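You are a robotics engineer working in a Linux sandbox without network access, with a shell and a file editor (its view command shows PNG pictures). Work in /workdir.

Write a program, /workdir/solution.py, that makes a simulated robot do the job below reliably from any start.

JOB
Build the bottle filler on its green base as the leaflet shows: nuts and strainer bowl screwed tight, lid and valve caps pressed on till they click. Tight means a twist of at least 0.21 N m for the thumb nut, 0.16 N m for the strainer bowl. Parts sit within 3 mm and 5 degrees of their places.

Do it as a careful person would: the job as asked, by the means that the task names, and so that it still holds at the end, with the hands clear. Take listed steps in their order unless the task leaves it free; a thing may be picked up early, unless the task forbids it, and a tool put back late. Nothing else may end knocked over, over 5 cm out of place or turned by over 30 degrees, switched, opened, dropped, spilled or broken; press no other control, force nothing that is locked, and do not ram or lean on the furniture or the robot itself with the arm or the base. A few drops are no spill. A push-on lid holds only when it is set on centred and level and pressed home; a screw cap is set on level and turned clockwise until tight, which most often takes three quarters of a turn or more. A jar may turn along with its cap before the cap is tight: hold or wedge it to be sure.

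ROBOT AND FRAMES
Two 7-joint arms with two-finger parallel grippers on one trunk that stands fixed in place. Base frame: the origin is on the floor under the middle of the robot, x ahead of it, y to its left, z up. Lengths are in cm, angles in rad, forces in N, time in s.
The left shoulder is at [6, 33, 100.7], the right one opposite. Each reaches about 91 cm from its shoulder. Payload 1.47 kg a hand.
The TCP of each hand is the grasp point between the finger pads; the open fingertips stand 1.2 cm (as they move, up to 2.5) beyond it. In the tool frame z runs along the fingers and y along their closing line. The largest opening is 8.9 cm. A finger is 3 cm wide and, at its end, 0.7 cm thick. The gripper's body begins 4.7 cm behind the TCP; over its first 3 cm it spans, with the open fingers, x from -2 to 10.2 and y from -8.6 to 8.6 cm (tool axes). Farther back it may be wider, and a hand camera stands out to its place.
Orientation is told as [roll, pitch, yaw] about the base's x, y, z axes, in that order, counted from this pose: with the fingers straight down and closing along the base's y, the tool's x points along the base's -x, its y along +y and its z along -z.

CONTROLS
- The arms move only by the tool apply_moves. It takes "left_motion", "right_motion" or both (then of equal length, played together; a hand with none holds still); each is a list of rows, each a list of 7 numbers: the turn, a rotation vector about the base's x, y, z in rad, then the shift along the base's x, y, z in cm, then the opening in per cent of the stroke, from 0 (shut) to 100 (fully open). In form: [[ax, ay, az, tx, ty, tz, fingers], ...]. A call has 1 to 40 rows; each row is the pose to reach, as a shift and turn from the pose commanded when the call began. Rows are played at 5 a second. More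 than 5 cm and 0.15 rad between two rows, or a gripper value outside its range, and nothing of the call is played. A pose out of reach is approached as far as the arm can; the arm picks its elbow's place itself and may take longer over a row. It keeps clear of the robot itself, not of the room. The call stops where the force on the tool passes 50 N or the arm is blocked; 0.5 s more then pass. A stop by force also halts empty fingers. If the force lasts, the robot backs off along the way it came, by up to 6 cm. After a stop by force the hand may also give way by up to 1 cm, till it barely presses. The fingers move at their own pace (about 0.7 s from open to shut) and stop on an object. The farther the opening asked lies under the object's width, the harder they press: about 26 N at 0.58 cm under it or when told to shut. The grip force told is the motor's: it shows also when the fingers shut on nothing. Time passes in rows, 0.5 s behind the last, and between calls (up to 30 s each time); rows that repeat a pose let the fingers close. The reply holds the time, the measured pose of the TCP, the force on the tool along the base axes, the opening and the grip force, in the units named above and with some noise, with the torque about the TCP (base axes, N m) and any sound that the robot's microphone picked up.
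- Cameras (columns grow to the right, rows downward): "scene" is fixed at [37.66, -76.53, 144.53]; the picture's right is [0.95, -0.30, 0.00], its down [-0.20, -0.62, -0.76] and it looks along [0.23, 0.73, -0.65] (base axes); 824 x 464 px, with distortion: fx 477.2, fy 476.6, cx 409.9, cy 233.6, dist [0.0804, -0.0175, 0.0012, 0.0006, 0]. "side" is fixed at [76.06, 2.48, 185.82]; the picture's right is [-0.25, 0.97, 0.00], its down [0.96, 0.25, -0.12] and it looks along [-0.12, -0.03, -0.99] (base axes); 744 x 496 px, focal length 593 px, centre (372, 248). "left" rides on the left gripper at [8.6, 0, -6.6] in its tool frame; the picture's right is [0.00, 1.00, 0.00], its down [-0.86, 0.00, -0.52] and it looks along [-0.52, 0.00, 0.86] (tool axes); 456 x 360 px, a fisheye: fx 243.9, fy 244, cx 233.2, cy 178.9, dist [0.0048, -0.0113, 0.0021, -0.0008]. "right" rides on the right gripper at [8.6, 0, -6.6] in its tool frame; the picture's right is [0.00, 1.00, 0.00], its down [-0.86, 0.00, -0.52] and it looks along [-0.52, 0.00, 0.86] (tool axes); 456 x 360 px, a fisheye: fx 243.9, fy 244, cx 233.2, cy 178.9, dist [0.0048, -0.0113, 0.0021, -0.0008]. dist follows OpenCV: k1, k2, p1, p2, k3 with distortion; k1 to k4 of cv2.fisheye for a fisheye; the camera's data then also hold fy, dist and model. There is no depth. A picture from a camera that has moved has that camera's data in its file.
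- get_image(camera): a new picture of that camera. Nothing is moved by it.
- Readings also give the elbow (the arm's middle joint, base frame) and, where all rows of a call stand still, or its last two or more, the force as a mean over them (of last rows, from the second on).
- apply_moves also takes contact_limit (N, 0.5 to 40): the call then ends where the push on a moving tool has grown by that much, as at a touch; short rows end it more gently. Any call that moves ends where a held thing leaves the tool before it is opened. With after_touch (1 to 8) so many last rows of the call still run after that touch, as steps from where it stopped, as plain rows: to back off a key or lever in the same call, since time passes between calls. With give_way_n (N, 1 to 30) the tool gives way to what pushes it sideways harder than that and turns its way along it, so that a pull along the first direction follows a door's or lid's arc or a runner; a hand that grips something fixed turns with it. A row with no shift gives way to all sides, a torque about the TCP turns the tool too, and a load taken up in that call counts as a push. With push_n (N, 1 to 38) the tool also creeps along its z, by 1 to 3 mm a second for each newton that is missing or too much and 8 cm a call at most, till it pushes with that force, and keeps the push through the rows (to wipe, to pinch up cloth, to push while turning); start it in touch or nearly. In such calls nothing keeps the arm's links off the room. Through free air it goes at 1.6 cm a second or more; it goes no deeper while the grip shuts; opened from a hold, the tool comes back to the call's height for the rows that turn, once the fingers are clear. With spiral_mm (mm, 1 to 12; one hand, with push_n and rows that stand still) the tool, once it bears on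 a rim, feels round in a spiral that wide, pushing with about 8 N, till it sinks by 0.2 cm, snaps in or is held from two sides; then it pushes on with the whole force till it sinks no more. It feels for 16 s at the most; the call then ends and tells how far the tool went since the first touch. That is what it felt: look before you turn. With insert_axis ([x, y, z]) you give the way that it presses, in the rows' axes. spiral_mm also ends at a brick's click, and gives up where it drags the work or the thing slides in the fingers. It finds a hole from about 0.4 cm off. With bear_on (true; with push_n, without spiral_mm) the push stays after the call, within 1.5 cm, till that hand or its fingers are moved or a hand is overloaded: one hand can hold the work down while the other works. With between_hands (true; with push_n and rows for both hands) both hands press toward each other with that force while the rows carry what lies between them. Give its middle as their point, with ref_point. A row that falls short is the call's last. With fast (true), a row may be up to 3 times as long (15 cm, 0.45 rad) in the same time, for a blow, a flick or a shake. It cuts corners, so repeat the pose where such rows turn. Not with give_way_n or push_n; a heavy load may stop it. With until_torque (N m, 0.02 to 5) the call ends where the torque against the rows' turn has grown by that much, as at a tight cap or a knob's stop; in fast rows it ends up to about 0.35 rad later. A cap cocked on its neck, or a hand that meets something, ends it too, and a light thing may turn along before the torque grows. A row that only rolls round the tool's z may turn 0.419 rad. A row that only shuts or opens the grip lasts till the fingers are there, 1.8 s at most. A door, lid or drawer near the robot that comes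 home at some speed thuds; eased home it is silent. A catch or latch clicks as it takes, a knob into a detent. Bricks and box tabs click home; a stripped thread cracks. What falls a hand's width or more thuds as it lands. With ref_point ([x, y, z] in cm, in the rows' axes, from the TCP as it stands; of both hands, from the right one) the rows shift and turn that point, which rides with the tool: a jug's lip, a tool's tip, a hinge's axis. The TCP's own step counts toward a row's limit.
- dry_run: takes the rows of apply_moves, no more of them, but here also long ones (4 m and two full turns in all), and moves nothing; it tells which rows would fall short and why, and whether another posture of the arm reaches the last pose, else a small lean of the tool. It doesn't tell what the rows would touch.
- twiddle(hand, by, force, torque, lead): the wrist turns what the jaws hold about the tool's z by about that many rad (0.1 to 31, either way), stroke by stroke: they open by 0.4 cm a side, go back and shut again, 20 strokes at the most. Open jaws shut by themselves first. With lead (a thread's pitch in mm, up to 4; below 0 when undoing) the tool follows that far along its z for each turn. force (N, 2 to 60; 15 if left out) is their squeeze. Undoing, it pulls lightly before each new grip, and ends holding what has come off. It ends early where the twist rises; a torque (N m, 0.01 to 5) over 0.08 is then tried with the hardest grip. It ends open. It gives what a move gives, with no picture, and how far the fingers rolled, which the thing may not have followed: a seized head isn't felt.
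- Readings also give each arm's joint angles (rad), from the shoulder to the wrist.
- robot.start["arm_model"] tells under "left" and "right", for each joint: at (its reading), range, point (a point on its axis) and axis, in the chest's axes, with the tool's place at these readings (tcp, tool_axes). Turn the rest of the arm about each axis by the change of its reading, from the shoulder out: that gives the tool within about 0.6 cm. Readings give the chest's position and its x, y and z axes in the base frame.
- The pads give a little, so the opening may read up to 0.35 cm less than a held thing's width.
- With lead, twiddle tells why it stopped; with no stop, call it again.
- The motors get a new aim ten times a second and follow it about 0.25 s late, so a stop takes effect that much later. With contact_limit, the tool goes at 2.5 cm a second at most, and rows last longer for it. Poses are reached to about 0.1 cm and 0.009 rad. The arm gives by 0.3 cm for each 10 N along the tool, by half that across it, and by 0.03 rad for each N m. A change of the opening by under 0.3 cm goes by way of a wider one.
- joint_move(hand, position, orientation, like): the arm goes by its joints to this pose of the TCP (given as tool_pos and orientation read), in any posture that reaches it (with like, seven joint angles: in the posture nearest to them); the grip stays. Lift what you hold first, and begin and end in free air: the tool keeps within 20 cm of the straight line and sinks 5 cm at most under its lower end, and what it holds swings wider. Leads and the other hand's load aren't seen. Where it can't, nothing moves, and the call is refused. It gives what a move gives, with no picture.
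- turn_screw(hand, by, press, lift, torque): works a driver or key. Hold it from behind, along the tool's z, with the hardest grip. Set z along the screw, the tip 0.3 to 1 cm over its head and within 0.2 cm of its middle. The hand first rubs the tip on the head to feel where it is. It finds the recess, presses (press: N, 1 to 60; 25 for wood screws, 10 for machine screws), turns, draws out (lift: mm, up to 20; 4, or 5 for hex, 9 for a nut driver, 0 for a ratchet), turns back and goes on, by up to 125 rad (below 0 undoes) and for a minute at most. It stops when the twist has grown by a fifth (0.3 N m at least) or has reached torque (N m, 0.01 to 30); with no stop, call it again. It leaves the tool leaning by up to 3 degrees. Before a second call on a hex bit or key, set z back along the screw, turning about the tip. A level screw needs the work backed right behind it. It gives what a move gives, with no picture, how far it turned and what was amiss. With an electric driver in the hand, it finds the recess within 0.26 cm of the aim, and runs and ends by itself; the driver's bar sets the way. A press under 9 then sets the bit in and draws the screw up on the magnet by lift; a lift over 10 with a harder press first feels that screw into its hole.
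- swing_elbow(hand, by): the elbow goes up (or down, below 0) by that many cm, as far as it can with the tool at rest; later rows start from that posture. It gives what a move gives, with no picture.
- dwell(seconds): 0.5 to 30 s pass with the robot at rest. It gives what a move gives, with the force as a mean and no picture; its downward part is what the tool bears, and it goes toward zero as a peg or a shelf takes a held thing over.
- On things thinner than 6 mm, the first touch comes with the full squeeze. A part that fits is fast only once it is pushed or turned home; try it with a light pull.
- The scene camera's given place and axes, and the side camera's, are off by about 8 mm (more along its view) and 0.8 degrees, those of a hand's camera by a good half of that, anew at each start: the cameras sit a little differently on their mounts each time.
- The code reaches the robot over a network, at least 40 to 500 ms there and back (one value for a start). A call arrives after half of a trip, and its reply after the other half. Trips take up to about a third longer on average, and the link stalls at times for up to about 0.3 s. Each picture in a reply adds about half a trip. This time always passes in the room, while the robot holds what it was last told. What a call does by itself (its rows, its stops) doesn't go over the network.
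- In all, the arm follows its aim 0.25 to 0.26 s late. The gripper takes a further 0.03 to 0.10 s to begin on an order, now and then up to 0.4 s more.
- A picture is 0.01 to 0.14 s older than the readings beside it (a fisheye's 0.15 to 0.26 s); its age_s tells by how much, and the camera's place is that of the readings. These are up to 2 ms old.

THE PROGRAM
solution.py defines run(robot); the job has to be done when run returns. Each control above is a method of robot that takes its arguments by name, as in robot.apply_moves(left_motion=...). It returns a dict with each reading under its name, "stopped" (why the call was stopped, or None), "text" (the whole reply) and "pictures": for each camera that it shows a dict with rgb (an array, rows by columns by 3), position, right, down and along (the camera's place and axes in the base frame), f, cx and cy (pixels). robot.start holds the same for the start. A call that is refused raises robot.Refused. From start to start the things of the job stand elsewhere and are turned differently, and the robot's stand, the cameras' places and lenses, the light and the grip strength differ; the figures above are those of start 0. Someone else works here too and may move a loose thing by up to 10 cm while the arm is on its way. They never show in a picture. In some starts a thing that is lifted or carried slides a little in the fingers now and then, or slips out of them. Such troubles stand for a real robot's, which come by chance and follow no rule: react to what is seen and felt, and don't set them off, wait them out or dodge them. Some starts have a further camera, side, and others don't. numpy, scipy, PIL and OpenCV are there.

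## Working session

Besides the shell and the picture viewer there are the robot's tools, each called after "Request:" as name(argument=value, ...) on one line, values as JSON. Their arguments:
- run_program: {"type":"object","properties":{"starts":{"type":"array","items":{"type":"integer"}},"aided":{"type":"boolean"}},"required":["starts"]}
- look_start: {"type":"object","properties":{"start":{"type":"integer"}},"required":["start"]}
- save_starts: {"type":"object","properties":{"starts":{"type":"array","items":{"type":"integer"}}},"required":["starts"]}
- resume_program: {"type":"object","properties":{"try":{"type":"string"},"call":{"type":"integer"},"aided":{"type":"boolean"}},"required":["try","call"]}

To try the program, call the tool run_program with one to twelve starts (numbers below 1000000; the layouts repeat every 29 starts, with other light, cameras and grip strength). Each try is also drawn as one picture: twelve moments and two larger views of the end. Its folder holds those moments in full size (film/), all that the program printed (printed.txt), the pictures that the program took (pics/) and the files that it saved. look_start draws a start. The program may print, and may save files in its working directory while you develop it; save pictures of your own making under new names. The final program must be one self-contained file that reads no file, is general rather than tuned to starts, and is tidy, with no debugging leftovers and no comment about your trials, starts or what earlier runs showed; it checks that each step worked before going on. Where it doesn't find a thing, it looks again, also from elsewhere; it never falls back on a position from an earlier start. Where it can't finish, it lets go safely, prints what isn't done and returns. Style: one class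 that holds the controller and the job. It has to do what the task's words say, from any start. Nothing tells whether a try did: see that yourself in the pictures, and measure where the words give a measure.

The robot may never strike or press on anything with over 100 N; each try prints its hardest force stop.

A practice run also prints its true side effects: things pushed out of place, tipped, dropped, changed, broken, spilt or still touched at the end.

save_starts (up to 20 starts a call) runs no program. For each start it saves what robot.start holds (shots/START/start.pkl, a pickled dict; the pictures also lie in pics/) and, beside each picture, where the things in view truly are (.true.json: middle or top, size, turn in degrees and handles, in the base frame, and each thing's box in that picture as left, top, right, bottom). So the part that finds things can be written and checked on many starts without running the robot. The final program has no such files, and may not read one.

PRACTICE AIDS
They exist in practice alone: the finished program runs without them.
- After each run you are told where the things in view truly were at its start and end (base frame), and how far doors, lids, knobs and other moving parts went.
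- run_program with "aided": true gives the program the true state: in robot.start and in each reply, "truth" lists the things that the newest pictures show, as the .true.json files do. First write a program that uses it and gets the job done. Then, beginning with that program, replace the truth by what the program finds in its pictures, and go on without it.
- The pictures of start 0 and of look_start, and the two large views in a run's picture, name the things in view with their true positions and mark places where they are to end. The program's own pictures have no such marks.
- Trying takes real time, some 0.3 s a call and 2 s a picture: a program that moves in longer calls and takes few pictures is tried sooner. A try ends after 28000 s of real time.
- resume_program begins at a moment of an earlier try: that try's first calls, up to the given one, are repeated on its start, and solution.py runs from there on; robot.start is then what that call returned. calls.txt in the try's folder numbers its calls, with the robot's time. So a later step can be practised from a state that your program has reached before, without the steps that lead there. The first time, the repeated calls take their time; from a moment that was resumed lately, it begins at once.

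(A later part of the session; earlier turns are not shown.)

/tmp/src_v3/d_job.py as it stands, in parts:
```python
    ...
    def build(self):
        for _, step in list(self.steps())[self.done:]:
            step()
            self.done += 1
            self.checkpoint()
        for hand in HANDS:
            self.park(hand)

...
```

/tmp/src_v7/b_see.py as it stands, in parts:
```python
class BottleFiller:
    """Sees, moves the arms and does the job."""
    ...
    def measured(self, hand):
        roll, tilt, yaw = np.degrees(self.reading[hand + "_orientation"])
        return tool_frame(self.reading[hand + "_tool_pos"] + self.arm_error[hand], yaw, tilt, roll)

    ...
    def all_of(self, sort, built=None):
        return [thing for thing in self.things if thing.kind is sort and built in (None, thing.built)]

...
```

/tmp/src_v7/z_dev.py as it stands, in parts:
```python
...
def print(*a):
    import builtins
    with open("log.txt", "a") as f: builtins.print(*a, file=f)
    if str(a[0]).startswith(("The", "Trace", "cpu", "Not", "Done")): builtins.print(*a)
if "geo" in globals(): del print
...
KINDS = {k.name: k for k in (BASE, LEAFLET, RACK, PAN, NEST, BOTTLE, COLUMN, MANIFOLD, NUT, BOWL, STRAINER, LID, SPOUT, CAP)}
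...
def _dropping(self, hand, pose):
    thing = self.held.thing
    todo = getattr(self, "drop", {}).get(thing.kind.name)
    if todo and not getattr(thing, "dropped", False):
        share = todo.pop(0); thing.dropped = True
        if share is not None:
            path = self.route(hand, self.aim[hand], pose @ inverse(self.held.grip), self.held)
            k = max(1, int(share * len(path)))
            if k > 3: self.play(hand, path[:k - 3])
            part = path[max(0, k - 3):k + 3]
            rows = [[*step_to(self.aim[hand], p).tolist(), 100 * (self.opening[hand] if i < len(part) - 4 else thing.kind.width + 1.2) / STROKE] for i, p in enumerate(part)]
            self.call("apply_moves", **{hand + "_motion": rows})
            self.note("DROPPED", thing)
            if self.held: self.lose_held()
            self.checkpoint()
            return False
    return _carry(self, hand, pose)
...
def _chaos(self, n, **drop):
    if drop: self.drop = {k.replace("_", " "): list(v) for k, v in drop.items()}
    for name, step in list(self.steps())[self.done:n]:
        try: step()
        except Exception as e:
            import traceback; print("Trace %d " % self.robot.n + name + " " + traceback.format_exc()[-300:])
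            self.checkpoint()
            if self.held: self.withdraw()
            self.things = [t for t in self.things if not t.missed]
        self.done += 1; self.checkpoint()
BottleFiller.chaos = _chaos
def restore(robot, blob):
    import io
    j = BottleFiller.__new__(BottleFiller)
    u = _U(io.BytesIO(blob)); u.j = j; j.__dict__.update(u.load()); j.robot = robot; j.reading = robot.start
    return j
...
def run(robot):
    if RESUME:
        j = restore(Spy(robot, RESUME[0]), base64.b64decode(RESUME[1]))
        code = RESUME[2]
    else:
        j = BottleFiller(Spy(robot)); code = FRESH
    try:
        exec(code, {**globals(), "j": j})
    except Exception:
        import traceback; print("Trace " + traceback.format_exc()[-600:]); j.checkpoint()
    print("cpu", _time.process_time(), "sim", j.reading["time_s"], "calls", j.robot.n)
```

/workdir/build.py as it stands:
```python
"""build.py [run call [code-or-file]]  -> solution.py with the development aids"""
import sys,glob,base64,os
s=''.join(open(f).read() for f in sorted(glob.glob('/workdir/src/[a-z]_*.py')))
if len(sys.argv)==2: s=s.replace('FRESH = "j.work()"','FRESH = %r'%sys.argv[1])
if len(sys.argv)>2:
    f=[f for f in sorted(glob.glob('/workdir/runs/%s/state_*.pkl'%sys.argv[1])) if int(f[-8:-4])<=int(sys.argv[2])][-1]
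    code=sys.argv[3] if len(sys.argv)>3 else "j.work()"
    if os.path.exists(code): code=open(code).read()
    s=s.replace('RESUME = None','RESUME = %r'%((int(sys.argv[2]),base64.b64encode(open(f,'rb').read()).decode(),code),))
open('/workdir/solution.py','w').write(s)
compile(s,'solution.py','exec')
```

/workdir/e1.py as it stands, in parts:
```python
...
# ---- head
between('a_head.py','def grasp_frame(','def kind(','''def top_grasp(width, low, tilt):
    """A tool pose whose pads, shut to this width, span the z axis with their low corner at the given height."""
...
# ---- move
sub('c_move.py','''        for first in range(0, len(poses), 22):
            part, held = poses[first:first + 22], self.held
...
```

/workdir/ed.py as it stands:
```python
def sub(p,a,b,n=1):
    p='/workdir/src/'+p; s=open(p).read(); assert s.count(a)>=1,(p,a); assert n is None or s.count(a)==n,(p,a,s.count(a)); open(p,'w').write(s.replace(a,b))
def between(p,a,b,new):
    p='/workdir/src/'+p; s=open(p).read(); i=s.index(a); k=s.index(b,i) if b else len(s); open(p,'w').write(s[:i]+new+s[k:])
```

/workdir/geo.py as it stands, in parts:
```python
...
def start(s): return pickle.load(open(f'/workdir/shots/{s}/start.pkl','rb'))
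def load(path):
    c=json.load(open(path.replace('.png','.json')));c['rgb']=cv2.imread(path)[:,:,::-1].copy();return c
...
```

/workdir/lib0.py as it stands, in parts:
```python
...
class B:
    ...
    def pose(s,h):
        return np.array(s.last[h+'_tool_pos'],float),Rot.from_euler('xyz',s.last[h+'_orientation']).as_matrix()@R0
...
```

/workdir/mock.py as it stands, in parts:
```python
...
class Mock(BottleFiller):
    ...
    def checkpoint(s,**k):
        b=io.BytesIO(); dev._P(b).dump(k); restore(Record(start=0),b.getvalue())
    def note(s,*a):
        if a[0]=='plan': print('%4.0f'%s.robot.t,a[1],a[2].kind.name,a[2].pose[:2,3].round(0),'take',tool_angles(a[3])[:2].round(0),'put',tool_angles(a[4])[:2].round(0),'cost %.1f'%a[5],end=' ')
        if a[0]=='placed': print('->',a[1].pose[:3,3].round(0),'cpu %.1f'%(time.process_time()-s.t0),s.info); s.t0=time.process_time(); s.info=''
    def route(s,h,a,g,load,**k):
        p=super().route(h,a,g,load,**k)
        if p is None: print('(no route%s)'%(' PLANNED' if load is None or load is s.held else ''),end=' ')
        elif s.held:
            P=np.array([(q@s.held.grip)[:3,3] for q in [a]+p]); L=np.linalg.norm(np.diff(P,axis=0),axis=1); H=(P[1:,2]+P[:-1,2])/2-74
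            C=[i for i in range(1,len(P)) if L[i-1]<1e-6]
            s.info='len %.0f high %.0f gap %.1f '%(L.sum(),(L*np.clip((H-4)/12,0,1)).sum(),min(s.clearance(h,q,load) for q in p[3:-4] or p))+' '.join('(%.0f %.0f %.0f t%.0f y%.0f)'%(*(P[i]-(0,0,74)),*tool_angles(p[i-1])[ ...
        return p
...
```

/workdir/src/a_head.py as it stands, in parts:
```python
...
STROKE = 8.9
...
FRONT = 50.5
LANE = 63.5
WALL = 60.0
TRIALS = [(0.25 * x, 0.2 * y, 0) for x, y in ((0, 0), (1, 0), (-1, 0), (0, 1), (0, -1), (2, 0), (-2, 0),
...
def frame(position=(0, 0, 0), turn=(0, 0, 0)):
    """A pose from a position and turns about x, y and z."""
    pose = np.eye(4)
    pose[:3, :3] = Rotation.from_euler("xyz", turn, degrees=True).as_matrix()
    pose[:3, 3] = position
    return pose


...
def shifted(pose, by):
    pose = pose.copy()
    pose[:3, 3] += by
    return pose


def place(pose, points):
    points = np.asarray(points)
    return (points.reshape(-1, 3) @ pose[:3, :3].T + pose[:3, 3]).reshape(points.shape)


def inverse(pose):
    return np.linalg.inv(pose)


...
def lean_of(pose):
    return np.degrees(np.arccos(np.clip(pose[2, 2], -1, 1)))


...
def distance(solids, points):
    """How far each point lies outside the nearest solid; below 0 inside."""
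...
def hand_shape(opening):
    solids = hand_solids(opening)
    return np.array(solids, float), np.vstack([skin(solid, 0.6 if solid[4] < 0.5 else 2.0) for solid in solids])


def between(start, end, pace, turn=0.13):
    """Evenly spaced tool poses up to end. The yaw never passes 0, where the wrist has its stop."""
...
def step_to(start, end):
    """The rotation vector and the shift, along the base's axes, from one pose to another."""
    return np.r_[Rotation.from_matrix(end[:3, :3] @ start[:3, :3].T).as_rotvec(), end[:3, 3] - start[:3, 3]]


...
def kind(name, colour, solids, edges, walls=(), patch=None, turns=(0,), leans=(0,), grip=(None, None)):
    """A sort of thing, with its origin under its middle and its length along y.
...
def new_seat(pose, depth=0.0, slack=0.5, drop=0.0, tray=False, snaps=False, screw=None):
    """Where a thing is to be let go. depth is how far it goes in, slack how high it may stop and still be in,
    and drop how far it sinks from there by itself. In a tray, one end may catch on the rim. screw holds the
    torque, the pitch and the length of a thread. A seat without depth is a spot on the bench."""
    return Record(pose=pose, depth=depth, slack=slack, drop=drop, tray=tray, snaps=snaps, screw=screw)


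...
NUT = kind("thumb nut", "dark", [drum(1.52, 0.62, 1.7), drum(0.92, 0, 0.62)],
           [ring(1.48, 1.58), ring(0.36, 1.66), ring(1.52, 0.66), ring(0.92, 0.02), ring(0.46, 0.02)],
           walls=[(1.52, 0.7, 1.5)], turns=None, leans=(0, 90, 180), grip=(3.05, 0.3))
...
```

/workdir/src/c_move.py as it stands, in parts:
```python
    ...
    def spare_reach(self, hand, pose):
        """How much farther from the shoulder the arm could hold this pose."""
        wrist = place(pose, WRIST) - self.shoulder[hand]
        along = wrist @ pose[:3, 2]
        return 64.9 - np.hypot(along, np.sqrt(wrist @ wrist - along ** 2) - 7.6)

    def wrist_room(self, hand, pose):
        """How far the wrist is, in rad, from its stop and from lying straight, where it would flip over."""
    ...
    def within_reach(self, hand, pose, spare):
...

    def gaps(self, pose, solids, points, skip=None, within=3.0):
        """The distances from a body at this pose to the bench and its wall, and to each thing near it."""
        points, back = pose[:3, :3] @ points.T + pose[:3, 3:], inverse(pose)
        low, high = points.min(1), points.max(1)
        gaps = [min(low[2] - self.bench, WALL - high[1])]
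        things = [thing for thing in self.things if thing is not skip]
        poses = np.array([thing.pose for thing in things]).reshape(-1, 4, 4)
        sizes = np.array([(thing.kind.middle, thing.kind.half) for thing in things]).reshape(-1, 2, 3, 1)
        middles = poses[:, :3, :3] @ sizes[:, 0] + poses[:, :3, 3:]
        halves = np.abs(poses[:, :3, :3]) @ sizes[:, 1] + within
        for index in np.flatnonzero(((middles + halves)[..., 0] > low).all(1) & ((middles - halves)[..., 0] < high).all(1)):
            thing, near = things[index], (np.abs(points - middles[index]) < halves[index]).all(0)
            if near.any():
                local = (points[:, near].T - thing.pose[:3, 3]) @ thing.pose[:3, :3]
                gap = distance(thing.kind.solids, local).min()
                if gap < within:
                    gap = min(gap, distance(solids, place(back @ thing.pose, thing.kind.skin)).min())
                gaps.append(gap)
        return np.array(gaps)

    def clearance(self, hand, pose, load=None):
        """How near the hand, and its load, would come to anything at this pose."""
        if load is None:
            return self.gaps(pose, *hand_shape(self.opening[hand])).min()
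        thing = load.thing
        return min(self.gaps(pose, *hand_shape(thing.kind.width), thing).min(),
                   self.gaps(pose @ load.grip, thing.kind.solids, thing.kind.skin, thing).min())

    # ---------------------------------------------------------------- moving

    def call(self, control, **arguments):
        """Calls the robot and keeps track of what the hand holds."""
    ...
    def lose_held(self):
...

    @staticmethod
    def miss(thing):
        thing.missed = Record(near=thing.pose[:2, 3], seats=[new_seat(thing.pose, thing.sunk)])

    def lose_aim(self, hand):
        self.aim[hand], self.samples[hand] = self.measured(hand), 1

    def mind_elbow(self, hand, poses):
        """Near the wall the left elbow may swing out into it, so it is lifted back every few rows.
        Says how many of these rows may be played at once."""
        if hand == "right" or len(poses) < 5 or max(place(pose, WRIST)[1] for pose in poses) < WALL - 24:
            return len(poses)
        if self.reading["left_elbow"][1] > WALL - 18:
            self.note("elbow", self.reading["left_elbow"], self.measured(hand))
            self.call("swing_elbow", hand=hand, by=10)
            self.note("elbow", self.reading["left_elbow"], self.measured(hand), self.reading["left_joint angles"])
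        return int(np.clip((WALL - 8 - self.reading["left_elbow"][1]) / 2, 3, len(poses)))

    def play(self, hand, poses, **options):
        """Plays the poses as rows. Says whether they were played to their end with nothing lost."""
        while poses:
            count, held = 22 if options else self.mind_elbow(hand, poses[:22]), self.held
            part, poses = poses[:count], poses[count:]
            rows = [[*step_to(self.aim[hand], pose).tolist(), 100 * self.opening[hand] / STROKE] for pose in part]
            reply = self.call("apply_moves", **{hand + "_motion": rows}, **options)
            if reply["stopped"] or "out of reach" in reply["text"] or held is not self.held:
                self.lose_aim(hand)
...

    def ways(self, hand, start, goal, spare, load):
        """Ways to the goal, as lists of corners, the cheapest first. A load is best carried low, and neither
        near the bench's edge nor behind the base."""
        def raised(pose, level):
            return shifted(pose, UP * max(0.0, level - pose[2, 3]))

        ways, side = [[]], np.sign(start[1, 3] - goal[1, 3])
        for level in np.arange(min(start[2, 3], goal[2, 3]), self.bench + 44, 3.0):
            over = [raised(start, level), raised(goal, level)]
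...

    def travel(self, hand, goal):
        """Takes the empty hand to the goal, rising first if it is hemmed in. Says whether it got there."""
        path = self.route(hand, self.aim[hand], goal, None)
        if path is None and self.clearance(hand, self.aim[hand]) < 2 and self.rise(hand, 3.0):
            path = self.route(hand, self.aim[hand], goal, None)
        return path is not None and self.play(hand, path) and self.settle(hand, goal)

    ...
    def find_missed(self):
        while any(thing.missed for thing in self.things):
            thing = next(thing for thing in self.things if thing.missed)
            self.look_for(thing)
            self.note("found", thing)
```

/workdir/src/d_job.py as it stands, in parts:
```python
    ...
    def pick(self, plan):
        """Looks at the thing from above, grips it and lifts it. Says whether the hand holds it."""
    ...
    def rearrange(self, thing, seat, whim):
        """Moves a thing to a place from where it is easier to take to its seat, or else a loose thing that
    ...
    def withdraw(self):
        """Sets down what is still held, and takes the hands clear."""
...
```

```bash
cd /workdir; cat > scatter.py <<'E'
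rnd = np.random.default_rng(SEED)
j.things = [t for t in j.things]
pool = [t for t in j.things if not t.built and t.kind.name in SORTS]
for i in range(COUNT):
    if not pool: break
    thing = pool[i % len(pool)]; sort = thing.kind
    y = rnd.uniform(-8, 3); seat = new_seat(frame((69.5, y, 92.5)), 1.2)
    try:
        for k in range(8):
            j.find_missed()
            plan = j.plan(thing, seat, 0.3 * k, {}) if lean_of(thing.pose) < 45 else None
            if plan and j.pick(plan): break
            if not plan: j.rearrange(thing, seat, 0.3 * k)
        else: raise RuntimeError("gave up")
        hand, mode = plan.hand, MODES[(i + SEED) % len(MODES)]
        side = 1 if hand == "left" else -1
        def at(x, y, h): return shifted(seat.pose @ plan.turn, np.array([x, y, j.bench + h]) - seat.pose[:3, 3]) @ inverse(j.held.grip)
        h = rnd.uniform(12, 20); u = rnd.uniform()
        yy = 1 + side * 22
        a, b = {"A": ((59.5, y, h - 6), (59.5, y, h)), "B": ((56 + 6 * u, y, 21.5), (61 + 6 * u, y, 21.5)),
                "C": ((64, yy, h - 6), (64, yy, h)), "E": ((59.5, y + side * 6, 3), (59.5, y, 3)),
                "D": tuple((64 + 5.5 * v, yy + (y - yy) * v, 21.5) for v in (0.8 * u - 0.15, 0.8 * u + 0.1))}[mode]
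        a, b = np.array(a), np.array(b)
        path = j.route(hand, j.aim[hand], at(*a), j.held) if j.clearance(hand, at(*a), j.held) > 0.8 else None
        if path is None:
            mode = "B"; a, b = np.array([58., y, 21.5]), np.array([63., y, 21.5]); path = j.route(hand, j.aim[hand], at(*a), j.held)
        if j.play(hand, path):
            part = [at(*(a + (b - a) * s)) for s in (0.5, 1, 1.5, 1.5, 1.5)]
            rows = [[*step_to(j.aim[hand], p).tolist(), 100 * (j.opening[hand] if k < 2 else j.held.width + 0.15) / STROKE] for k, p in enumerate(part)]
            j.call("apply_moves", **{hand + "_motion": rows})
        else: mode += "real"
        if j.held: j.lose_held()
        thing.missed.seats = []; thing.missed.near = b[:2]
        j.call("dwell", seconds=2)
        j.checkpoint()
        try: j.find_missed(); print("The drop", mode, sort.name, b.round(0), "->", place(thing.pose, sort.middle).round(0), "lean %.0f" % lean_of(thing.pose))
        except RuntimeError: print("The drop", mode, sort.name, b.round(0), "-> LOST"); raise
    except RuntimeError as e:
        print("Trace", j.robot.n, e); j.checkpoint()
        if j.held: j.withdraw()
        thing.built = True; pool = [t for t in pool if t is not thing and not t.missed]
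        j.things = [t for t in j.things if not t.missed]
E
cat > sc.sh <<'E'
# sc.sh RUN CALL SEED COUNT MODES SORTS
( echo "SEED=$3; COUNT=$4; MODES='$5'; SORTS='$6'.split(',')"; cat scatter.py ) > /tmp/sc.py; python3 build.py $1 $2 /tmp/sc.py
E
ls runs/028_start47/state_*; ls runs/028_start52/state_*; grep -n 'plan left thumb' runs/028_start52/log.txt | cut -c1-60
sed -i 's/exec(code, {\*\*globals(), "j": j})/exec(code, dict(globals(), j=j))/' src/z_dev.py; bash sc.sh 028_start47 299 0 25 ABCD 'thumb nut,valve cap'; head -c 1500 runs/028_start47/calls.txt
```

```text
runs/028_start47/state_0052.pkl
runs/028_start47/state_0074.pkl
runs/028_start47/state_0078.pkl
runs/028_start47/state_0097.pkl
runs/028_start47/state_0101.pkl
runs/028_start47/state_0122.pkl
runs/028_start47/state_0126.pkl
runs/028_start47/state_0145.pkl
runs/028_start47/state_0149.pkl
runs/028_start47/state_0169.pkl
runs/028_start47/state_0173.pkl
runs/028_start47/state_0192.pkl
runs/028_start47/state_0216.pkl
runs/028_start47/state_0220.pkl
runs/028_start47/state_0245.pkl
runs/028_start47/state_0249.pkl
runs/028_start47/state_0268.pkl
runs/028_start47/state_0272.pkl
runs/028_start47/state_0295.pkl
runs/028_start47/state_0299.pkl
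runs/028_start47/state_0318.pkl
runs/028_start47/state_0338.pkl
runs/028_start47/state_0357.pkl
runs/028_start47/state_0379.pkl
runs/028_start47/state_0401.pkl
runs/028_start47/state_0419.pkl
runs/028_start47/state_0440.pkl
runs/028_start47/state_0444.pkl
runs/028_start47/state_0464.pkl
runs/028_start47/state_0470.pkl
runs/028_start47/state_0490.pkl
runs/028_start47/state_0494.pkl
runs/028_start47/state_0514.pkl
runs/028_start47/state_0518.pkl
runs/028_start47/state_0541.pkl
runs/028_start47/state_0545.pkl
runs/028_start47/state_0564.pkl
runs/028_start47/state_0568.pkl
runs/028_start47/state_0587.pkl
runs/028_start47/state_0591.pkl
runs/028_start47/state_0610.pkl
runs/028_start47/state_0614.pkl
runs/028_start47/state_0625.pkl
runs/028_start52/state_0052.pkl
runs/028_start52/state_0073.pkl
runs/028_start52/state_0077.pkl
runs/028_start52/state_0097.pkl
runs/028_start52/state_0101.pkl
runs/028_start52/state_0129.pkl
runs/028_start52/state_0149.pkl
runs/028_start52/state_0153.pkl
runs/028_start52/state_0172.pkl
runs/028_start52/state_0176.pkl
runs/028_start52/state_0195.pkl
runs/028_start52/state_0199.pkl
runs/028_start52/state_0218.pkl
runs/028_start52/state_0244.pkl
runs/028_start52/state_0248.pkl
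runs/028_start52/state_0275.pkl
runs/028_start52/state_0279.pkl
runs/028_start52/state_0298.pkl
runs/028_start52/state_0302.pkl
runs/028_start52/state_0322.pkl
runs/028_start52/state_0326.pkl
runs/028_start52/state_0347.pkl
runs/028_start52/state_0367.pkl
runs/028_start52/state_0386.pkl
runs/028_start52/state_0408.pkl
runs/028_start52/state_0427.pkl
runs/028_start52/state_0448.pkl
runs/028_start52/state_0470.pkl
runs/028_start52/state_0474.pkl
runs/028_start52/state_0494.pkl
runs/028_start52/state_0505.pkl
runs/028_start52/state_0525.pkl
runs/028_start52/state_0529.pkl
runs/028_start52/state_0549.pkl
runs/028_start52/state_0553.pkl
runs/028_start52/state_0579.pkl
runs/028_start52/state_0583.pkl
runs/028_start52/state_0602.pkl
runs/028_start52/state_0606.pkl
runs/028_start52/state_0625.pkl
runs/028_start52/state_0629.pkl
runs/028_start52/state_0648.pkl
runs/028_start52/state_0652.pkl
runs/028_start52/state_0663.pkl
90:#199 338s plan left thumb nut [82.72 10.13 73.99] rpy [0.
105:#222 371s plan left thumb nut [80.7  -5.8  73.99] rpy [0
171:#326 536s plan left thumb nut [62.49 32.45 73.99] rpy [0
195:#367 756s plan left thumb nut [65.63 24.87 73.99] rpy [0
1 3.4 s joint_move
2 7.0 s joint_move
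3 8.7 s apply_moves
4 9.7 s apply_moves
5 9.7 s get_image
6 11.9 s apply_moves
7 12.8 s apply_moves
8 12.9 s get_image
9 15.4 s apply_moves
10 16.4 s apply_moves
11 16.4 s get_image
12 18.6 s apply_moves
13 19.5 s apply_moves
14 19.6 s get_image
15 22.9 s apply_moves
16 23.9 s apply_moves
17 25.5 s apply_moves
18 26.5 s apply_moves
19 26.5 s get_image
20 28.6 s apply_moves
21 29.6 s apply_moves
22 29.6 s get_image
23 31.6 s apply_moves
24 32.5 s apply_moves
25 32.6 s get_image
26 42.1 s apply_moves
27 43.0 s apply_moves
28 43.1 s get_image
29 46.5 s apply_moves
30 47.5 s apply_moves
31 47.6 s get_image
32 51.2 s apply_moves
33 52.1 s apply_moves
34 52.2 s get_image
35 55.6 s apply_moves
36 56.6 s apply_moves
37 56.6 s get_image
38 61.4 s apply_moves
39 62.4 s apply_moves
40 64.6 s apply_moves
41 67.2 s apply_moves
42 68.2 s apply_moves
43 68.2 s get_image
44 71.6 s apply_moves
45 72.6 s apply_moves
46 72.7 s get_image
47 76.3 s apply_moves
48 77.2 s apply_moves
49 77.3 s get_image
50 80.5 s apply_moves
51 81.5 s apply_moves
52 81.6 s get_image
53 107.9 s apply_moves
54 111.0 s apply_moves
55 111.8 s apply_moves
56 112.8 s apply_moves
57 112.8 s get_image
58 115.0 s apply_moves
59 117.2 s apply_moves
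60 118.1 s apply_moves
61 119.3 s apply_moves
62 119.4 s get_image
63 120.7 s apply_moves
64 120.8 s get_image
65 122.8 s apply_moves
66 125.3 s apply_moves
67 127.9 s apply_moves
68 128.0 s get_image
69 131.2 s apply_moves
70 132.2 s apply_mo
```

Request:
resume_program(try="028_start47", call=299, aided=true)

```text
start 47: the program ran to its end; ended at 3540 s after 1372 calls; force stops 0; side effects: bf nut0 on the floor; bf nut1 on the floor; bf knob0 on the floor; picture: runs/029_start47/film.png
truly, at the start (base frame, cm): drip pan middle [57.8, 33.9, 74.9], turned -100.0 degrees; bottle nest middle [66.7, 30.3, 75.4], turned -96.0 degrees; sample bottle middle [70.9, 42.6, 78.1], turned -75.0 degrees; sample bottle middle [79.8, 30.0, 78.1], turned -97.0 degrees; sample bottle middle [74.2, 22.0, 78.1], turned -105.0 degrees; filler column middle [73.0, -22.5, 83.1], turned -90.0 degrees; filler column middle [73.0, -27.7, 83.1], turned -90.0 degrees; manifold middle [58.7, 4.8, 75.9], turned -83.0 degrees; filling spout middle [73.0, -32.7, 79.3], turned -90.0 degrees; filling spout middle [73.0, -37.5, 79.3], turned -90.0 degrees; filling spout middle [73.0, -42.3, 79.3], turned -90.0 degrees; strainer middle [56.8, -30.1, 75.9], turned -81.0 degrees; thumb nut middle [80.1, 10.8, 74.8], turned -104.0 degrees; thumb nut middle [81.1, 4.4, 74.8], turned -88.0 degrees; valve cap middle [63.5, -23.1, 75.0], turned -76.0 degrees; valve cap middle [65.4, -31.5, 75.0], turned -115.0 degrees
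truly, at the end (base frame, cm): drip pan middle [69.5, -2.5, 75.9], turned -90.0 degrees; bottle nest middle [69.5, -2.5, 76.8], turned -90.0 degrees; sample bottle middle [69.5, -8.0, 79.9], turned -104.0 degrees; sample bottle middle [69.6, 2.9, 79.9], turned -167.0 degrees; sample bottle middle [69.6, -2.5, 79.9], turned -144.0 degrees; filler column middle [73.1, -22.5, 83.1], turned -90.0 degrees; filler column middle [69.5, 14.3, 83.5], turned -180.0 degrees; manifold middle [69.4, 0.6, 88.2], turned -90.0 degrees; filling spout middle [73.0, -32.7, 79.3], turned -90.0 degrees; filling spout middle [73.0, -37.5, 79.3], turned -90.0 degrees; filling spout middle [73.0, -42.3, 79.3], turned -90.0 degrees; strainer middle [56.1, -30.0, 75.9], turned -81.0 degrees; thumb nut middle [32.6, -61.2, 0.8], turned 114.0 degrees; thumb nut middle [60.7, 2.3, 0.8], turned 68.0 degrees; valve cap middle [30.7, -9.1, 1.0], turned -11.0 degrees; valve cap middle [57.2, 7.0, 75.5], turned -179.0 degrees
The thumb nut slipped out of the fingers.
The drop A thumb nut [60. -1. 14.] -> [63. -9. 75.] lean 180
The thumb nut slipped out of the fingers.
The drop B thumb nut [66. -8. 22.] -> LOST
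Trace 634 can't find the thumb nut
The valve cap slipped out of the fingers.
The drop C valve cap [ 64. -21.  18.] -> [ 64. -13.  75.] lean 90
The valve cap slipped out of the fingers.
The drop D valve cap [ 65. -19.  22.] -> [ 59. -13.  75.] lean 180
The thumb nut slipped out of the fingers.
The drop B thumb nut [63.  1. 22.] -> [89. 43. 76.] lean 99
The valve cap slipped out of the fingers.
The drop B valve cap [64. -6. 22.] -> [92. 32. 81.] lean 169
Trace 1295 gave up
Trace 1295 can't get hold of the valve cap
Trace 1295 can't get hold of the thumb nut
The valve cap slipped out of the fingers.
The drop B valve cap [65. -7. 22.] -> [ 57. -14.  75.] lean 0
The valve cap slipped out of the fingers.
The drop C valve cap [ 64. -21.  15.] -> [ 67. -22.  75.] lean 90
The valve cap slipped out of the fingers.
The drop D valve cap [67. -6. 22.] -> LOST
Trace 1671 can't find the valve cap
cpu 958.022327929 sim 3539.5 calls 1671
```

```bash
cd /workdir; rm -rf /tmp/src_v8; cp -r src /tmp/src_v8; python3 - <<'E'
from ed import *
between('c_move.py','    def gaps(self','    def clearance(self','''    @staticmethod
    def bounds(things):
        """The middles and the half sizes of upright boxes round the things, as columns."""
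        poses = np.array([thing.pose for thing in things]).reshape(-1, 4, 4)
        sizes = np.array([(thing.kind.middle, thing.kind.half) for thing in things]).reshape(-1, 2, 3, 1)
        return poses[:, :3, :3] @ sizes[:, 0] + poses[:, :3, 3:], np.abs(poses[:, :3, :3]) @ sizes[:, 1]

    def gaps(self, pose, solids, points, skip=None, within=3.0):
        """The distances from a body at this pose to the bench and its wall, and to each thing near it."""
        points, back = pose[:3, :3] @ points.T + pose[:3, 3:], inverse(pose)
        low, high = points.min(1), points.max(1)
        gaps = [min(low[2] - self.bench, WALL - high[1])]
        things = [thing for thing in self.things if thing is not skip]
        middles, halves = self.bounds(things)
        halves += within
        for index in np.flatnonzero(((middles + halves)[..., 0] > low).all(1) & ((middles - halves)[..., 0] < high).all(1)):
            thing, near = things[index], (np.abs(points - middles[index]) < halves[index]).all(0)
            if near.any():
                local = (points[:, near].T - thing.pose[:3, 3]) @ thing.pose[:3, :3]
                gap = distance(thing.kind.solids, local).min()
                if gap < within:
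                    gap = min(gap, distance(solids, place(back @ thing.pose, thing.kind.skin)).min())
                gaps.append(gap)
        return np.array(gaps)

''')
between('c_move.py','    def clearance(self','    # ---------------------------------------------------------------- moving','''    def clearance(self, hand, pose, load=None):
        """How near the hand, and its load, would come to anything at this pose. A load may shift in the
        fingers, so it needs more room than the hand."""
        if load is None:
            return self.gaps(pose, *hand_shape(self.opening[hand])).min()
        thing = load.thing
        gap = self.gaps(pose, *hand_shape(thing.kind.width), thing).min()
        return min(max(gap, 3 * gap - 2), self.gaps(pose @ load.grip, thing.kind.solids, thing.kind.skin, thing).min())

''')
between('c_move.py','    def ways(self','    def travel(self','''    def drop_risk(self, thing, points):
        """A measure of the harm if the thing fell from these points: the higher, the farther it bounces,
        most of all off other things; and it is lost past the bench's edge or behind the base."""
        middles, halves = self.bounds([other for other in self.things if other is not thing])
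        over = (np.abs(points[..., None, :2] - middles[:, :2, 0]) < halves[:, :2, 0] + 1.5).all(-1).any(-1)
        x, y, z = np.moveaxis(points, -1, 0)
        bounce = 1 + 0.28 * (z - self.bench)
        return (0.015 + 0.08 * over) * bounce + ndtr((FRONT + 1 - x) / bounce) + 0.5 * ndtr((x - FRONT - 24) / bounce) * (y < 20)

    def ways(self, hand, start, goal, spare, load):
        """Ways to the goal, as lists of corners, the cheapest first. A load is carried low for as long as it
        can be, and is raised beside its goal."""
        def corner(pose, at, level):
            return self.within_reach(hand, shifted(pose, np.append(at, level) - pose[:3, 3]), spare)

        here, there, ways = start[:2, 3], goal[:2, 3], [[]]
        for level in np.arange(min(start[2, 3], goal[2, 3]), self.bench + 44, 3.0):
            ends = (start, here, max(level, start[2, 3])), (goal, there, max(level, goal[2, 3]))
            over = [corner(*end) for end in ends]
            ways += [over[:1], over[1:], over]
            for aside in ((-6, 0), (-11, 0), (-20, 0), (6, 0), (0, 7), (0, -7)):
                near = [corner(pose, at + aside, z) for pose, at, z in ends]
                ways += [[over[0], near[0], over[1]], [over[0], near[1], over[1]], [over[0], *near, over[1]],
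                         [near[0], over[1]], near]
        for aside in BESIDE if load else ():
            tops = [(corner(goal, there + aside, z), corner(goal, there, z)) for z in goal[2, 3] + np.array([0, 2, 4, 7])]
            for z in start[2, 3] + np.array([0, 1.6, 3.5, 6, 9]):
                low, lanes = corner(start, here, z), [corner(start, (x, here[1]), z) for x in LANES]
                for foot in (corner(pose, there + aside, z) for pose in (start, goal)):
                    leads = [[low]] + [[low, lane] for lane in lanes] + [[low, corner(foot, (x, foot[1, 3]), z)] for x in LANES]
                    ways += [[*lead, foot, *top] for lead in leads for top in tops]
        ways = [[start, *way, goal] for way in ways]
        corners = np.array([way + [goal] * (7 - len(way)) for way in ways])[..., :3, 3]
        legs = np.diff(corners, axis=1)
        lengths = np.linalg.norm(legs, axis=2)
        if load:
            first = corners[:, :-1] + place(start @ load.grip, load.thing.kind.middle) - start[:3, 3]
            lengths *= 1 + 20 * np.mean([self.drop_risk(load.thing, first + share * legs) for share in np.arange(0.05, 1, 0.1)], 0)
        costs = (lengths + 0.5 * (lengths > 0)).sum(1) + corners[..., 2].max(1) + 1000 * (corners[:, 1:, 0].min(1) < 38)
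        return [ways[index] for index in np.argsort(costs)]

    def route(self, hand, start, goal, load, any_way=False):
        """The poses along the best way, or just any way, that is clear and within reach, or None."""
        spare = min(2.0, self.spare_reach(hand, start), self.spare_reach(hand, goal))
        room = min(0.2, self.wrist_room(hand, start), self.wrist_room(hand, goal)) - 0.05
        ends = [(pose[:3, 3], self.clearance(hand, pose, load)) for pose in (start, goal)]
        known = {}

        def is_clear(pose, margin):
            needed = min([margin] + [gap - 0.25 + 0.25 * np.linalg.norm(pose[:3, 3] - at) for at, gap in ends])
            return self.wrist_room(hand, pose) > room and self.clearance(hand, pose, load) > needed

        def leg_is_clear(a, b, margin):
            key = a.tobytes(), b.tobytes(), margin
            if key not in known:
                poses = [a] if a is b else between(a, b, min(1.5, 1.5 * margin), 0.07)
                known[key] = all(is_clear(self.within_reach(hand, poses[index], spare), margin)
                                 for index in self.random.permutation(len(poses)))
            return known[key]

        ways, margins = self.ways(hand, start, goal, spare, None if any_way else load), (2.7, 2.0, 1.0, 0.6)[load is None:]
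        if any_way:
            ways, margins = [ways[index] for index in self.random.permutation(len(ways))], margins[-1:]
        for margin in margins:
            for way in ways:
                if all(leg_is_clear(a, b, margin) for a, b in chain(zip(way, way), zip(way, way[1:]))):
                    path = [start]
                    for a, b in zip(way, way[1:]):
                        if np.abs(a - b).max() > 1e-6:
                            for pose in between(a, b, 3.0 if load else 4.4):
                                path += between(path[-1], self.within_reach(hand, pose, spare), 4.8, 0.148)
                            path.append(path[-1])
                    return path[1:]
        return None

''')
sub('a_head.py','LANE = 63.5\n','''LANES = (57.5, 60.0, 62.5)
BESIDE = [(x, 0) for x in (-6.5, -8, -9, -10, -11, -12.5)] + [(x, y * side) for side in (1, -1) for x, y in (
    (-9, 5), (-10.5, 5), (0, 8), (0, 11), (-3, 11), (0, 16), (-5, 16), (-5, 21), (-5, 27))]
''')
E
export OMP_NUM_THREADS=1 OPENBLAS_NUM_THREADS=1; time python3 mock.py '028_start4[79]' | cut -c1-250
```

```text
START /028_start47
   0 left drip pan [58. 34.] take [81. 15.] put [90. 15.] cost 10.2 -> [69. -2. 75.] cpu 3.4 len 56 high 13 gap 3.5 (58 41 7 t15 y81) (69 5 7 t15 y90)
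  31 left bottle nest [67. 30.] take [84. 15.] put [90. 15.] cost 9.5 -> [69. -2. 75.] cpu 1.3 len 43 high 11 gap 7.5 (67 30 7 t15 y84) (66 9 7 t15 y84) (66 9 8 t15 y90) (69 -2 8 t15 y90)
  61 left bottle [71. 43.] take [170.  15.] put [140.  15.] cost 8.3 -> [69. -8. 76.] cpu 3.2 len 60 high 15 gap 2.8 (71 43 7 t15 y170) (64 8 7 t15 y140) (64 8 7 t15 y140) (69 -8 7 t15 y140)
  97 left bottle [74. 22.] take [160.  10.] put [120.  10.] cost 7.6 -> [69. -2. 76.] cpu 2.6 len 45 high 7 gap 2.8 (74 22 3 t10 y160) (64 25 3 t10 y120) (64 25 7 t10 y120) (69 -2 7 t10 y120)
 129 left bottle [80. 30.] take [180.  10.] put [110.  10.] cost 7.7 -> [69.  3. 76.] cpu 2.5 len 45 high 6 gap 2.8 (80 30 3 t10 y180) (65 24 3 t10 y180) (64 24 7 t10 y110) (69 3 7 t10 y110)
 163 left thumb nut [80. 11.] take [180.  20.] put [200.  20.] cost 12.2 -> [66. 25. 74.] cpu 2.4 len 27 high 0 gap 3.2 (80 18 4 t20 y180) (66 25 4 t20 y200)
 190 left thumb nut [81.  4.] take [160.  25.] put [130.  25.] cost 13.8 -> [62. 32. 74.] cpu 2.1 len 39 high 0 gap 3.0 (82 6 4 t25 y160) (68 32 4 t25 y130)
 217 right column [ 73. -28.] take [270.  35.] put [180.  35.] cost 10.5 -> [69. 15. 75.] cpu 4.2 len 64 high 8 gap 2.0 (62 -28 5 t35 y270) (62 15 5 t35 y270) (63 15 7 t35 y180) (69 15 7 t35 y180)
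 264 right column [ 73. -22.] take [180.   5.] put [180.   5.] cost 5.1 -> [ 69. -12.  75.] cpu 0.7 len 14 high 3 gap 1.9 (69 -12 8 t5 y180)
 296 left manifold [59.  5.] take [97. 20.] put [90. 20.] cost 9.5 -> [69.  1. 88.] cpu 1.9 len 31 high 22 gap 1.5 (59 5 19 t20 y97) (63 1 19 t20 y90) (69 1 19 t20 y90)
 333 left thumb nut [62. 32.] take [180.   5.] put [180.   5.] cost 8.8 -> [69. 15. 91.] cpu 3.1 len 38 high 29 gap 2.0 (68 32 19 t5 y180) (69 15 19 t5 y180)
 362 left thumb nut [66. 25.] take [130.  25.] put [140.  25.] cost 11.5 -> [ 69. -12.  91.] cpu 4.0 len 72 high 24 gap 3.1 (66 25 5 t25 y130) (60 25 5 t25 y130) (61 -13 5 t25 y130) (61 -12 21 t25 y140) (69 -12 21 t25 y140)
 393 left strainer bowl [ 57. -19.] take [120.  10.] put [140.  10.] cost 7.1 -> [69.  9. 91.] cpu 3.4 len 60 high 23 gap 2.8 (57 -19 3 t10 y120) (58 -19 3 t10 y120) (59 9 3 t10 y120) (59 9 21 t10 y140) (69 9 21 t10 y140)
 423 right strainer [ 57. -30.] take [230.  25.] put [210.  25.] cost 10.4 -> [69.  9. 92.] cpu 3.4 len 76 high 29 gap 2.8 (57 -30 5 t25 y230) (58 9 5 t25 y230) (61 9 5 t25 y230) (61 9 25 t25 y210) (69 9 25 t25 y210)
 461 right lid [ 61. -45.] take [220.  25.] put [210.  25.] cost 10.4 -> [69.  9. 96.] cpu 3.7 len 92 high 32 gap 2.9 (61 -45 5 t25 y220) (58 9 5 t25 y220) (59 9 5 t25 y220) (59 9 25 t25 y210) (69 9 25 t25 y210)
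 495 right spout [ 73. -33.] take [260.  25.] put [260.  25.] cost 12.5 -> [69.  3. 85.] cpu 4.7 len 71 high 43 gap 2.6 (73 -33 10 t25 y260) (58 -33 10 t25 y260) (63 3 10 t25 y260) (63 3 19 t25 y260) (69 3 19 t25 y260)
 535 right spout [ 73. -37.] take [250.  15.] put [240.  15.] cost 9.5 -> [69. -2. 85.] cpu 3.7 len 70 high 44 gap 2.8 (73 -37 10 t15 y250) (60 -37 10 t15 y250) (60 -2 10 t15 y240) (60 -2 19 t15 y240) (69 -2 19 t15 y240)
 573 right spout [ 73. -42.] take [240.  10.] put [250.  10.] cost 9.3 -> [69. -8. 85.] cpu 2.4 len 65 high 41 gap 2.9 (73 -42 10 t10 y240) (63 -42 10 t10 y240) (61 -8 10 t10 y250) (61 -8 19 t10 y250) (69 -8 19 t10 y250)
 612 right valve cap [ 65. -31.] take [220.  20.] put [260.  20.] cost 12.2 -> [69.  3. 92.] cpu 5.3 len 74 high 23 gap 2.3 (65 -31 3 t20 y220) (58 -31 3 t20 y220) (59 3 3 t20 y260) (59 3 22 t20 y260) (69 3 22 t20 y260)
 644 right valve cap [ 63. -23.] take [210.  10.] put [240.  10.] cost 9.4 -> [69. -2. 92.] cpu 7.0 len 51 high 33 gap 2.8 (63 -23 10 t10 y210) (62 -3 10 t10 y210) (61 -2 22 t10 y240) (69 -3 22 t10 y240)
 674 right valve cap [ 56. -38.] take [240.  10.] put [260.  10.] cost 9.1 -> [69. -8. 92.] cpu 5.3 len 63 high 24 gap 2.9 (56 -38 3 t10 y240) (60 -8 3 t10 y240) (59 -8 22 t10 y260) (69 -8 22 t10 y260)

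START /028_start49
   0 left drip pan [58. 31.] take [90. 15.] put [90. 15.] cost 11.2 -> [69. -2. 75.] cpu 3.7 len 53 high 12 gap 7.5 (58 38 8 t15 y90) (69 5 8 t15 y90)
  30 left bottle nest [67. 30.] take [99. 20.] put [90. 20.] cost 11.7 -> [69. -2. 75.] cpu 1.4 len 43 high 11 gap 4.6 (67 30 8 t20 y99) (66 9 8 t20 y90) (66 9 8 t20 y90) (69 -2 8 t20 y90)
  60 left bottle [74. 30.] take [170.  15.] put [140.  15.] cost 8.3 -> [69. -8. 76.] cpu 3.9 len 50 high 12 gap 2.8 (74 30 8 t15 y170) (65 19 8 t15 y170) (64 19 7 t15 y140) (69 -8 7 t15 y140)
  95 left bottle [78. 37.] take [160.  10.] put [120.  10.] cost 7.6 -> [69. -2. 76.] cpu 2.7 len 53 high 8 gap 2.8 (78 37 3 t10 y160) (65 25 3 t10 y160) (64 25 7 t10 y120) (69 -2 7 t10 y120)
 130 left bottle [77. 23.] take [160.  10.] put [110.  10.] cost 7.5 -> [69.  3. 76.] cpu 2.4 len 35 high 7 gap 6.3 (66 23 8 t10 y160) (69 3 8 t10 y110)
 160 left thumb nut [85.  2.] take [170.  40.] put [230.  40.] cost 19.0 -> [66. 25. 74.] cpu 2.1 len 46 high 11 gap 3.9 (85 2 8 t40 y170) (66 17 8 t40 y230) (66 17 8 t40 y230) (66 25 8 t40 y230)
 189 left thumb nut [79.  1.] take [120.  30.] put [120.  30.] cost 16.0 -> [62. 32. 74.] cpu 3.0 len 46 high 8 gap 3.7 (80 3 7 t30 y120) (68 32 7 t30 y120)
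 220 right column [ 73. -28.] take [270.  35.] put [180.  35.] cost 10.5 -> [69. 15. 75.] cpu 4.0 len 65 high 16 gap 1.2 (73 -28 7 t35 y270) (62 -28 7 t35 y270) (62 15 7 t35 y270) (63 15 7 t35 y180) (69 15 7 t35 y180)
 265 right column [ 73. -22.] take [180.   5.] put [180.   5.] cost 5.1 -> [ 69. -12.  75.] cpu 0.9 len 14 high 3 gap 1.9 (69 -12 8 t5 y180)
 297 left manifold [59.  5.] take [97. 20.] put [90. 20.] cost 9.5 -> [69.  1. 88.] cpu 2.0 len 30 high 22 gap 1.5 (59 5 20 t20 y97) (63 1 20 t20 y90) (69 1 20 t20 y90)
 334 left thumb nut [62. 32.] take [180.   5.] put [180.   5.] cost 8.8 -> [69. 15. 91.] cpu 3.1 len 38 high 29 gap 2.3 (68 32 20 t5 y180) (69 15 20 t5 y180)
 363 left thumb nut [66. 25.] take [130.  25.] put [140.  25.] cost 11.5 -> [ 69. -12.  91.] cpu 4.2 len 72 high 25 gap 3.1 (66 25 5 t25 y130) (60 25 5 t25 y130) (61 -13 5 t25 y130) (61 -12 21 t25 y140) (69 -12 21 t25 y140)
 394 right strainer bowl [ 58. -23.] take [240.  25.] put [210.  25.] cost 9.1 -> [69.  9. 91.] cpu 4.2 len 61 high 23 gap 2.8 (58 -23 5 t25 y240) (61 9 5 t25 y210) (61 9 21 t25 y210) (69 9 21 t25 y210)
 431 right strainer [ 56. -31.] take [230.  25.] put [210.  25.] cost 10.4 -> [69.  9. 93.] cpu 3.3 len 78 high 27 gap 2.8 (56 -31 3 t25 y230) (58 -31 3 t25 y230) (59 9 3 t25 y230) (59 9 25 t25 y210) (69 9 25 t25 y210)
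 465 right lid [ 57. -45.] take [220.  25.] put [210.  25.] cost 10.4 -> [69.  9. 96.] cpu 3.6 len 94 high 33 gap 2.9 (57 -45 5 t25 y220) (60 -45 5 t25 y220) (58 9 5 t25 y220) (58 9 25 t25 y210) (69 9 25 t25 y210)
 499 right spout [ 73. -33.] take [260.  25.] put [260.  25.] cost 12.5 -> [69.  3. 85.] cpu 4.7 len 68 high 42 gap 2.6 (73 -33 10 t25 y260) (60 -33 10 t25 y260) (63 3 10 t25 y260) (63 3 19 t25 y260) (69 3 19 t25 y260)
 538 right spout [ 73. -37.] take [250.  15.] put [240.  15.] cost 9.5 -> [69. -2. 85.] cpu 3.0 len 67 high 42 gap 2.8 (73 -37 10 t15 y250) (60 -37 10 t15 y250) (63 -2 10 t15 y240) (63 -2 19 t15 y240) (69 -2 19 t15 y240)
 576 right spout [ 73. -42.] take [210.  10.] put [250.  10.] cost 9.4 -> [69. -8. 85.] cpu 2.5 len 66 high 41 gap 2.8 (73 -42 10 t10 y210) (60 -42 10 t10 y210) (63 -8 10 t10 y250) (63 -8 19 t10 y250) (69 -8 19 t10 y250)
 615 right valve cap [ 66. -41.] take [210.  20.] put [260.  20.] cost 12.2 -> [69.  3. 92.] cpu 6.2 len 85 high 24 gap 2.3 (66 -41 3 t20 y210) (58 -41 3 t20 y210) (59 3 3 t20 y260) (59 3 22 t20 y260) (69 3 22 t20 y260)
 648 right valve cap [ 64. -31.] take [230.  10.] put [240.  10.] cost 9.7 -> [69. -2. 92.] cpu 5.5 len 67 high 24 gap 3.0 (64 -31 3 t10 y230) (58 -31 3 t10 y230) (59 -2 3 t10 y240) (59 -2 22 t10 y240) (69 -3 22 t10 y240)
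 680 right valve cap [ 65. -26.] take [210.  10.] put [260.  10.] cost 9.1 -> [69. -8. 92.] cpu 5.0 len 48 high 32 gap 2.8 (65 -26 11 t10 y210) (62 -8 11 t10 y210) (61 -8 22 t10 y260) (69 -8 22 t10 y260)

real	1m16.671s
user	2m12.779s
sys	0m12.679s
```

```bash
cd /workdir; export OMP_NUM_THREADS=1 OPENBLAS_NUM_THREADS=1; cat > final.py <<'E'
"""final.py -> solution.py without the development aids"""
import glob,re,ast
s=''.join(open(f).read() for f in sorted(glob.glob('/workdir/src/[a-y]_*.py')))
out=[l for l in s.split('\n') if not re.match(r'\s*(self\.(note|checkpoint)\(|self\.results = )',l)]
s='\n'.join(out)
ast.parse(s); open('/workdir/solution.py','w').write(s)
for i,l in enumerate(out):
    if len(l)>120: print(i+1,len(l),l.strip()[:70])
print(len(out),'lines')
E
python3 final.py; time python3 mc.py 100 120 > /tmp/mc1.txt; cut -c1-230 /tmp/mc1.txt
```

```text
232 123 return shifted(pose, (side * beyond[0] - pad[0, 0], 0, max(height - pa
254 126 shell=shell(solids), core=skin(patch, spacing, -slack), height=points[
692 124 shares.append(blocked(solids, place(back, eye), place(back, ground).re
758 132 rank, bins = score(turn, middle), angles[:, 0] + angles[:, 1] // 30 * 
782 127 alike = [np.abs(step_to(pose, other) * (2, 2, 2, 1, 1, 1)).max() < 0.5
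867 124 for index in np.flatnonzero(((middles + halves)[..., 0] > low).all(1) 
971 129 return (0.015 + 0.08 * over) * bounce + ndtr((FRONT + 1 - x) / bounce)
989 122 tops = [(corner(goal, there + aside, z), corner(goal, there, z)) for z
993 128 leads = [[low]] + [[low, lane] for lane in lanes] + [[low, corner(foot
1001 131 lengths *= 1 + 20 * np.mean([self.drop_risk(load.thing, first + share 
1024 123 ways, margins = self.ways(hand, start, goal, spare, None if any_way el
1249 121 cost = 0.5 * max(0.0, 3 - spare) ** 2 + 50 * max(0.0, 0.35 - room) ** 
1295 128 cost = take[:, None] + stances(hand, seat.pose, grasps, seat.depth) + 
1296 122 cost += whim * (self.random.random() + self.random.random((len(yaws), 
1312 122 if room > 3.0 and (x < 62 or abs(y) > 24) and (away > 4 or abs(lean_of
1362 122 if not (self.settle(hand, self.within_reach(hand, shifted(pose, above)
1661 126 yield "strainer bowl", partial(self.add, BOWL, MANIFOLD, INLET, INLET,
1672 121 views = [self.look_at(hand, place(self.base.pose, (0, y, 12)), 180, 28
1708 lines
FAIL RuntimeError("can't get hold of the thumb nut") 101 thumb nut step 11 [ 69.6 -29.6  75.6] lean 90 head -128 gap 0.1 cpu 10 2 r cap(0>0) [200   5   0]>[200   5   0] | r cap(0>0) [180   5   0]>[220   5   0]
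FAIL RuntimeError("can't get hold of the column") 102 column step 7 [ 72.  -16.9  76.3] lean 90 head 42 gap 0.0 cpu 7 1 r cap(0>0) [220  10   0]>[240  10   0]
FAIL RuntimeError("can't get hold of the column") 111 column step 7 [ 87.2 -26.8  75.3] lean 90 head 69 gap 9.0 cpu 1 0 
FAIL RuntimeError("can't get hold of the column") 125 column step 8 [ 80.5 -17.8  75.3] lean 90 head -56 gap 0.7 cpu 1 0 
FAIL RuntimeError("can't get hold of the column") 127 column step 7 [ 83.1 -16.2  75.3] lean 90 head -74 gap 9.0 cpu 1 0 
FAIL RuntimeError("can't get hold of the column") 133 column step 8 [ 81.  -10.4  75.3] lean 90 head -93 gap 9.0 cpu 1 0 
FAIL RuntimeError("can't get hold of the column") 139 column step 7 [ 80.4 -14.7  75.3] lean 90 head 100 gap 9.0 cpu 1 0 
FAIL RuntimeError("can't get hold of the thumb nut") 144 thumb nut step 11 [76.  -5.  74.8] lean 0 head 0 gap 0.5 cpu 2 0 
FAIL RuntimeError("can't get hold of the column") 150 column step 7 [85.7 -2.3 75.3] lean 90 head -96 gap 0.0 cpu 1 0 
FAIL RuntimeError("can't get hold of the spout") 151 spout step 16 [ 76.8 -41.3  75.1] lean 82 head 99 gap 0.1 cpu 1 0 
FAIL RuntimeError("can't get hold of the spout") 167 spout step 15 [ 75.5 -17.   75.1] lean 82 head 92 gap 0.0 cpu 1 0 
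FAIL RuntimeError("can't get hold of the spout") 171 spout step 15 [ 78.6 -22.4  75.1] lean 82 head -107 gap 1.5 cpu 1 0 
FAIL RuntimeError("can't get hold of the spout") 173 spout step 15 [76.  -5.7 75.1] lean 82 head -103 gap 0.2 cpu 1 0 
FAIL RuntimeError("can't get hold of the thumb nut") 185 thumb nut step 6 [ 81.  -20.5  75.5] lean 90 head 53 gap 9.0 cpu 2 1 l nut(0>0) [160  25   0]>[130  25   0]
FAIL RuntimeError("can't get hold of the thumb nut") 190 thumb nut step 10 [ 76.3 -20.2  75.5] lean 90 head -33 gap 0.1 cpu 1 0 
FAIL RuntimeError("can't get hold of the spout") 192 spout step 16 [ 82.4 -11.8  75.1] lean 82 head 113 gap 9.0 cpu 1 0 
FAIL RuntimeError("can't get hold of the bottle") 207 bottle step 3 [78.8 24.5 75.5] lean 90 head -24 gap 0.0 cpu 1 0 
FAIL RuntimeError("can't get hold of the lid") 209 lid step 14 [ 68.4 -33.6  76.8] lean 90 head 160 gap 0.1 cpu 10 2 r cap(0>0) [120  10   0]>[150  10   0] | r cap(0>0) [210  10   0]>[210  10   0]
FAIL RuntimeError("can't get hold of the spout") 217 spout step 17 [ 80.  -32.4  75.1] lean 82 head -138 gap 1.4 cpu 1 0 
ok 101 of 120 moves [15 35 38 29  3] cpu [ 2.65  6.69 11.62]
real	3m8.504s
user	6m12.342s
sys	0m0.199s
```

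```bash
cd /workdir; python3 - <<'E'
from ed import *
sub('z_dev.py','''self.opening[hand] if i < len(part) - 4 else thing.kind.width + 1.2) / STROKE]''','''self.opening[hand] if i < len(part) - 3 else self.held.width + 0.25) / STROKE]''')
sub('z_dev.py','''            self.note("DROPPED", thing)
''','''            self.note("DROPPED", thing, share, part[-2] @ self.held.grip if self.held else "")
            thing.fell = place(thing.pose, thing.kind.middle)
''')
sub('z_dev.py','''def restore(robot, blob):''','''def _havoc(self, p):
    rnd = np.random.default_rng(int(1000 * self.measured("left")[0, 3]))
    drop = {k: [rnd.uniform(0.05, 0.98) if rnd.random() < p else None for _ in range(3)] for k in KINDS}
    self.short = 4; self.chaos(22, **drop)
BottleFiller.havoc = _havoc
_look_for, _look_round, _screw = BottleFiller.look_for, BottleFiller.look_round, BottleFiller.fetch_nuts
def _lf(self, thing):
    self.rounds = 0; _look_for(self, thing)
    if hasattr(thing, "fell"): print("The fall", self.robot.n, thing.kind.name, thing.__dict__.pop("fell").round(0), place(thing.pose, thing.kind.middle).round(0), "lean %.0f" % lean_of(thing.pose))
def _lr(self, *a):
    self.rounds = getattr(self, "rounds", 0) + 1
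    if self.rounds > getattr(self, "short", 99): raise RuntimeError("short search " + str([t.fell.round(0) for t in self.things if hasattr(t, "fell")]))
    return _look_round(self, *a)
def _fn(self):
    _screw(self)
    for t in self.all_of(NUT): t.dropped = False
    if hasattr(self, "short"): self.drop["thumb nut"] = list(self.random.uniform(0.05, 0.98, 2))
BottleFiller.look_for, BottleFiller.look_round, BottleFiller.fetch_nuts = _lf, _lr, _fn
def restore(robot, blob):''')
sub('z_dev.py','''+ traceback.format_exc()[-300:])
            self.checkpoint()''','''+ (repr(e) if isinstance(e, RuntimeError) else traceback.format_exc()[-400:]))
            self.checkpoint()''')
sub('z_dev.py','''if str(a[0]).startswith(("The", "Trace", "cpu", "Not", "Done"))''','''if str(a[0]).startswith(("The", "Trace", "cpu", "Not", "Done")) and not (SHORT and "slipped out of the fingers." in a)''')
sub('z_dev.py','QUIET = ','SHORT = []\nQUIET = ')
sub('z_dev.py','    self.short = 4;','    SHORT.append(1); self.short = 4;')
E
python3 build.py "j.havoc(0.6)"
```

```text
(no output)
```

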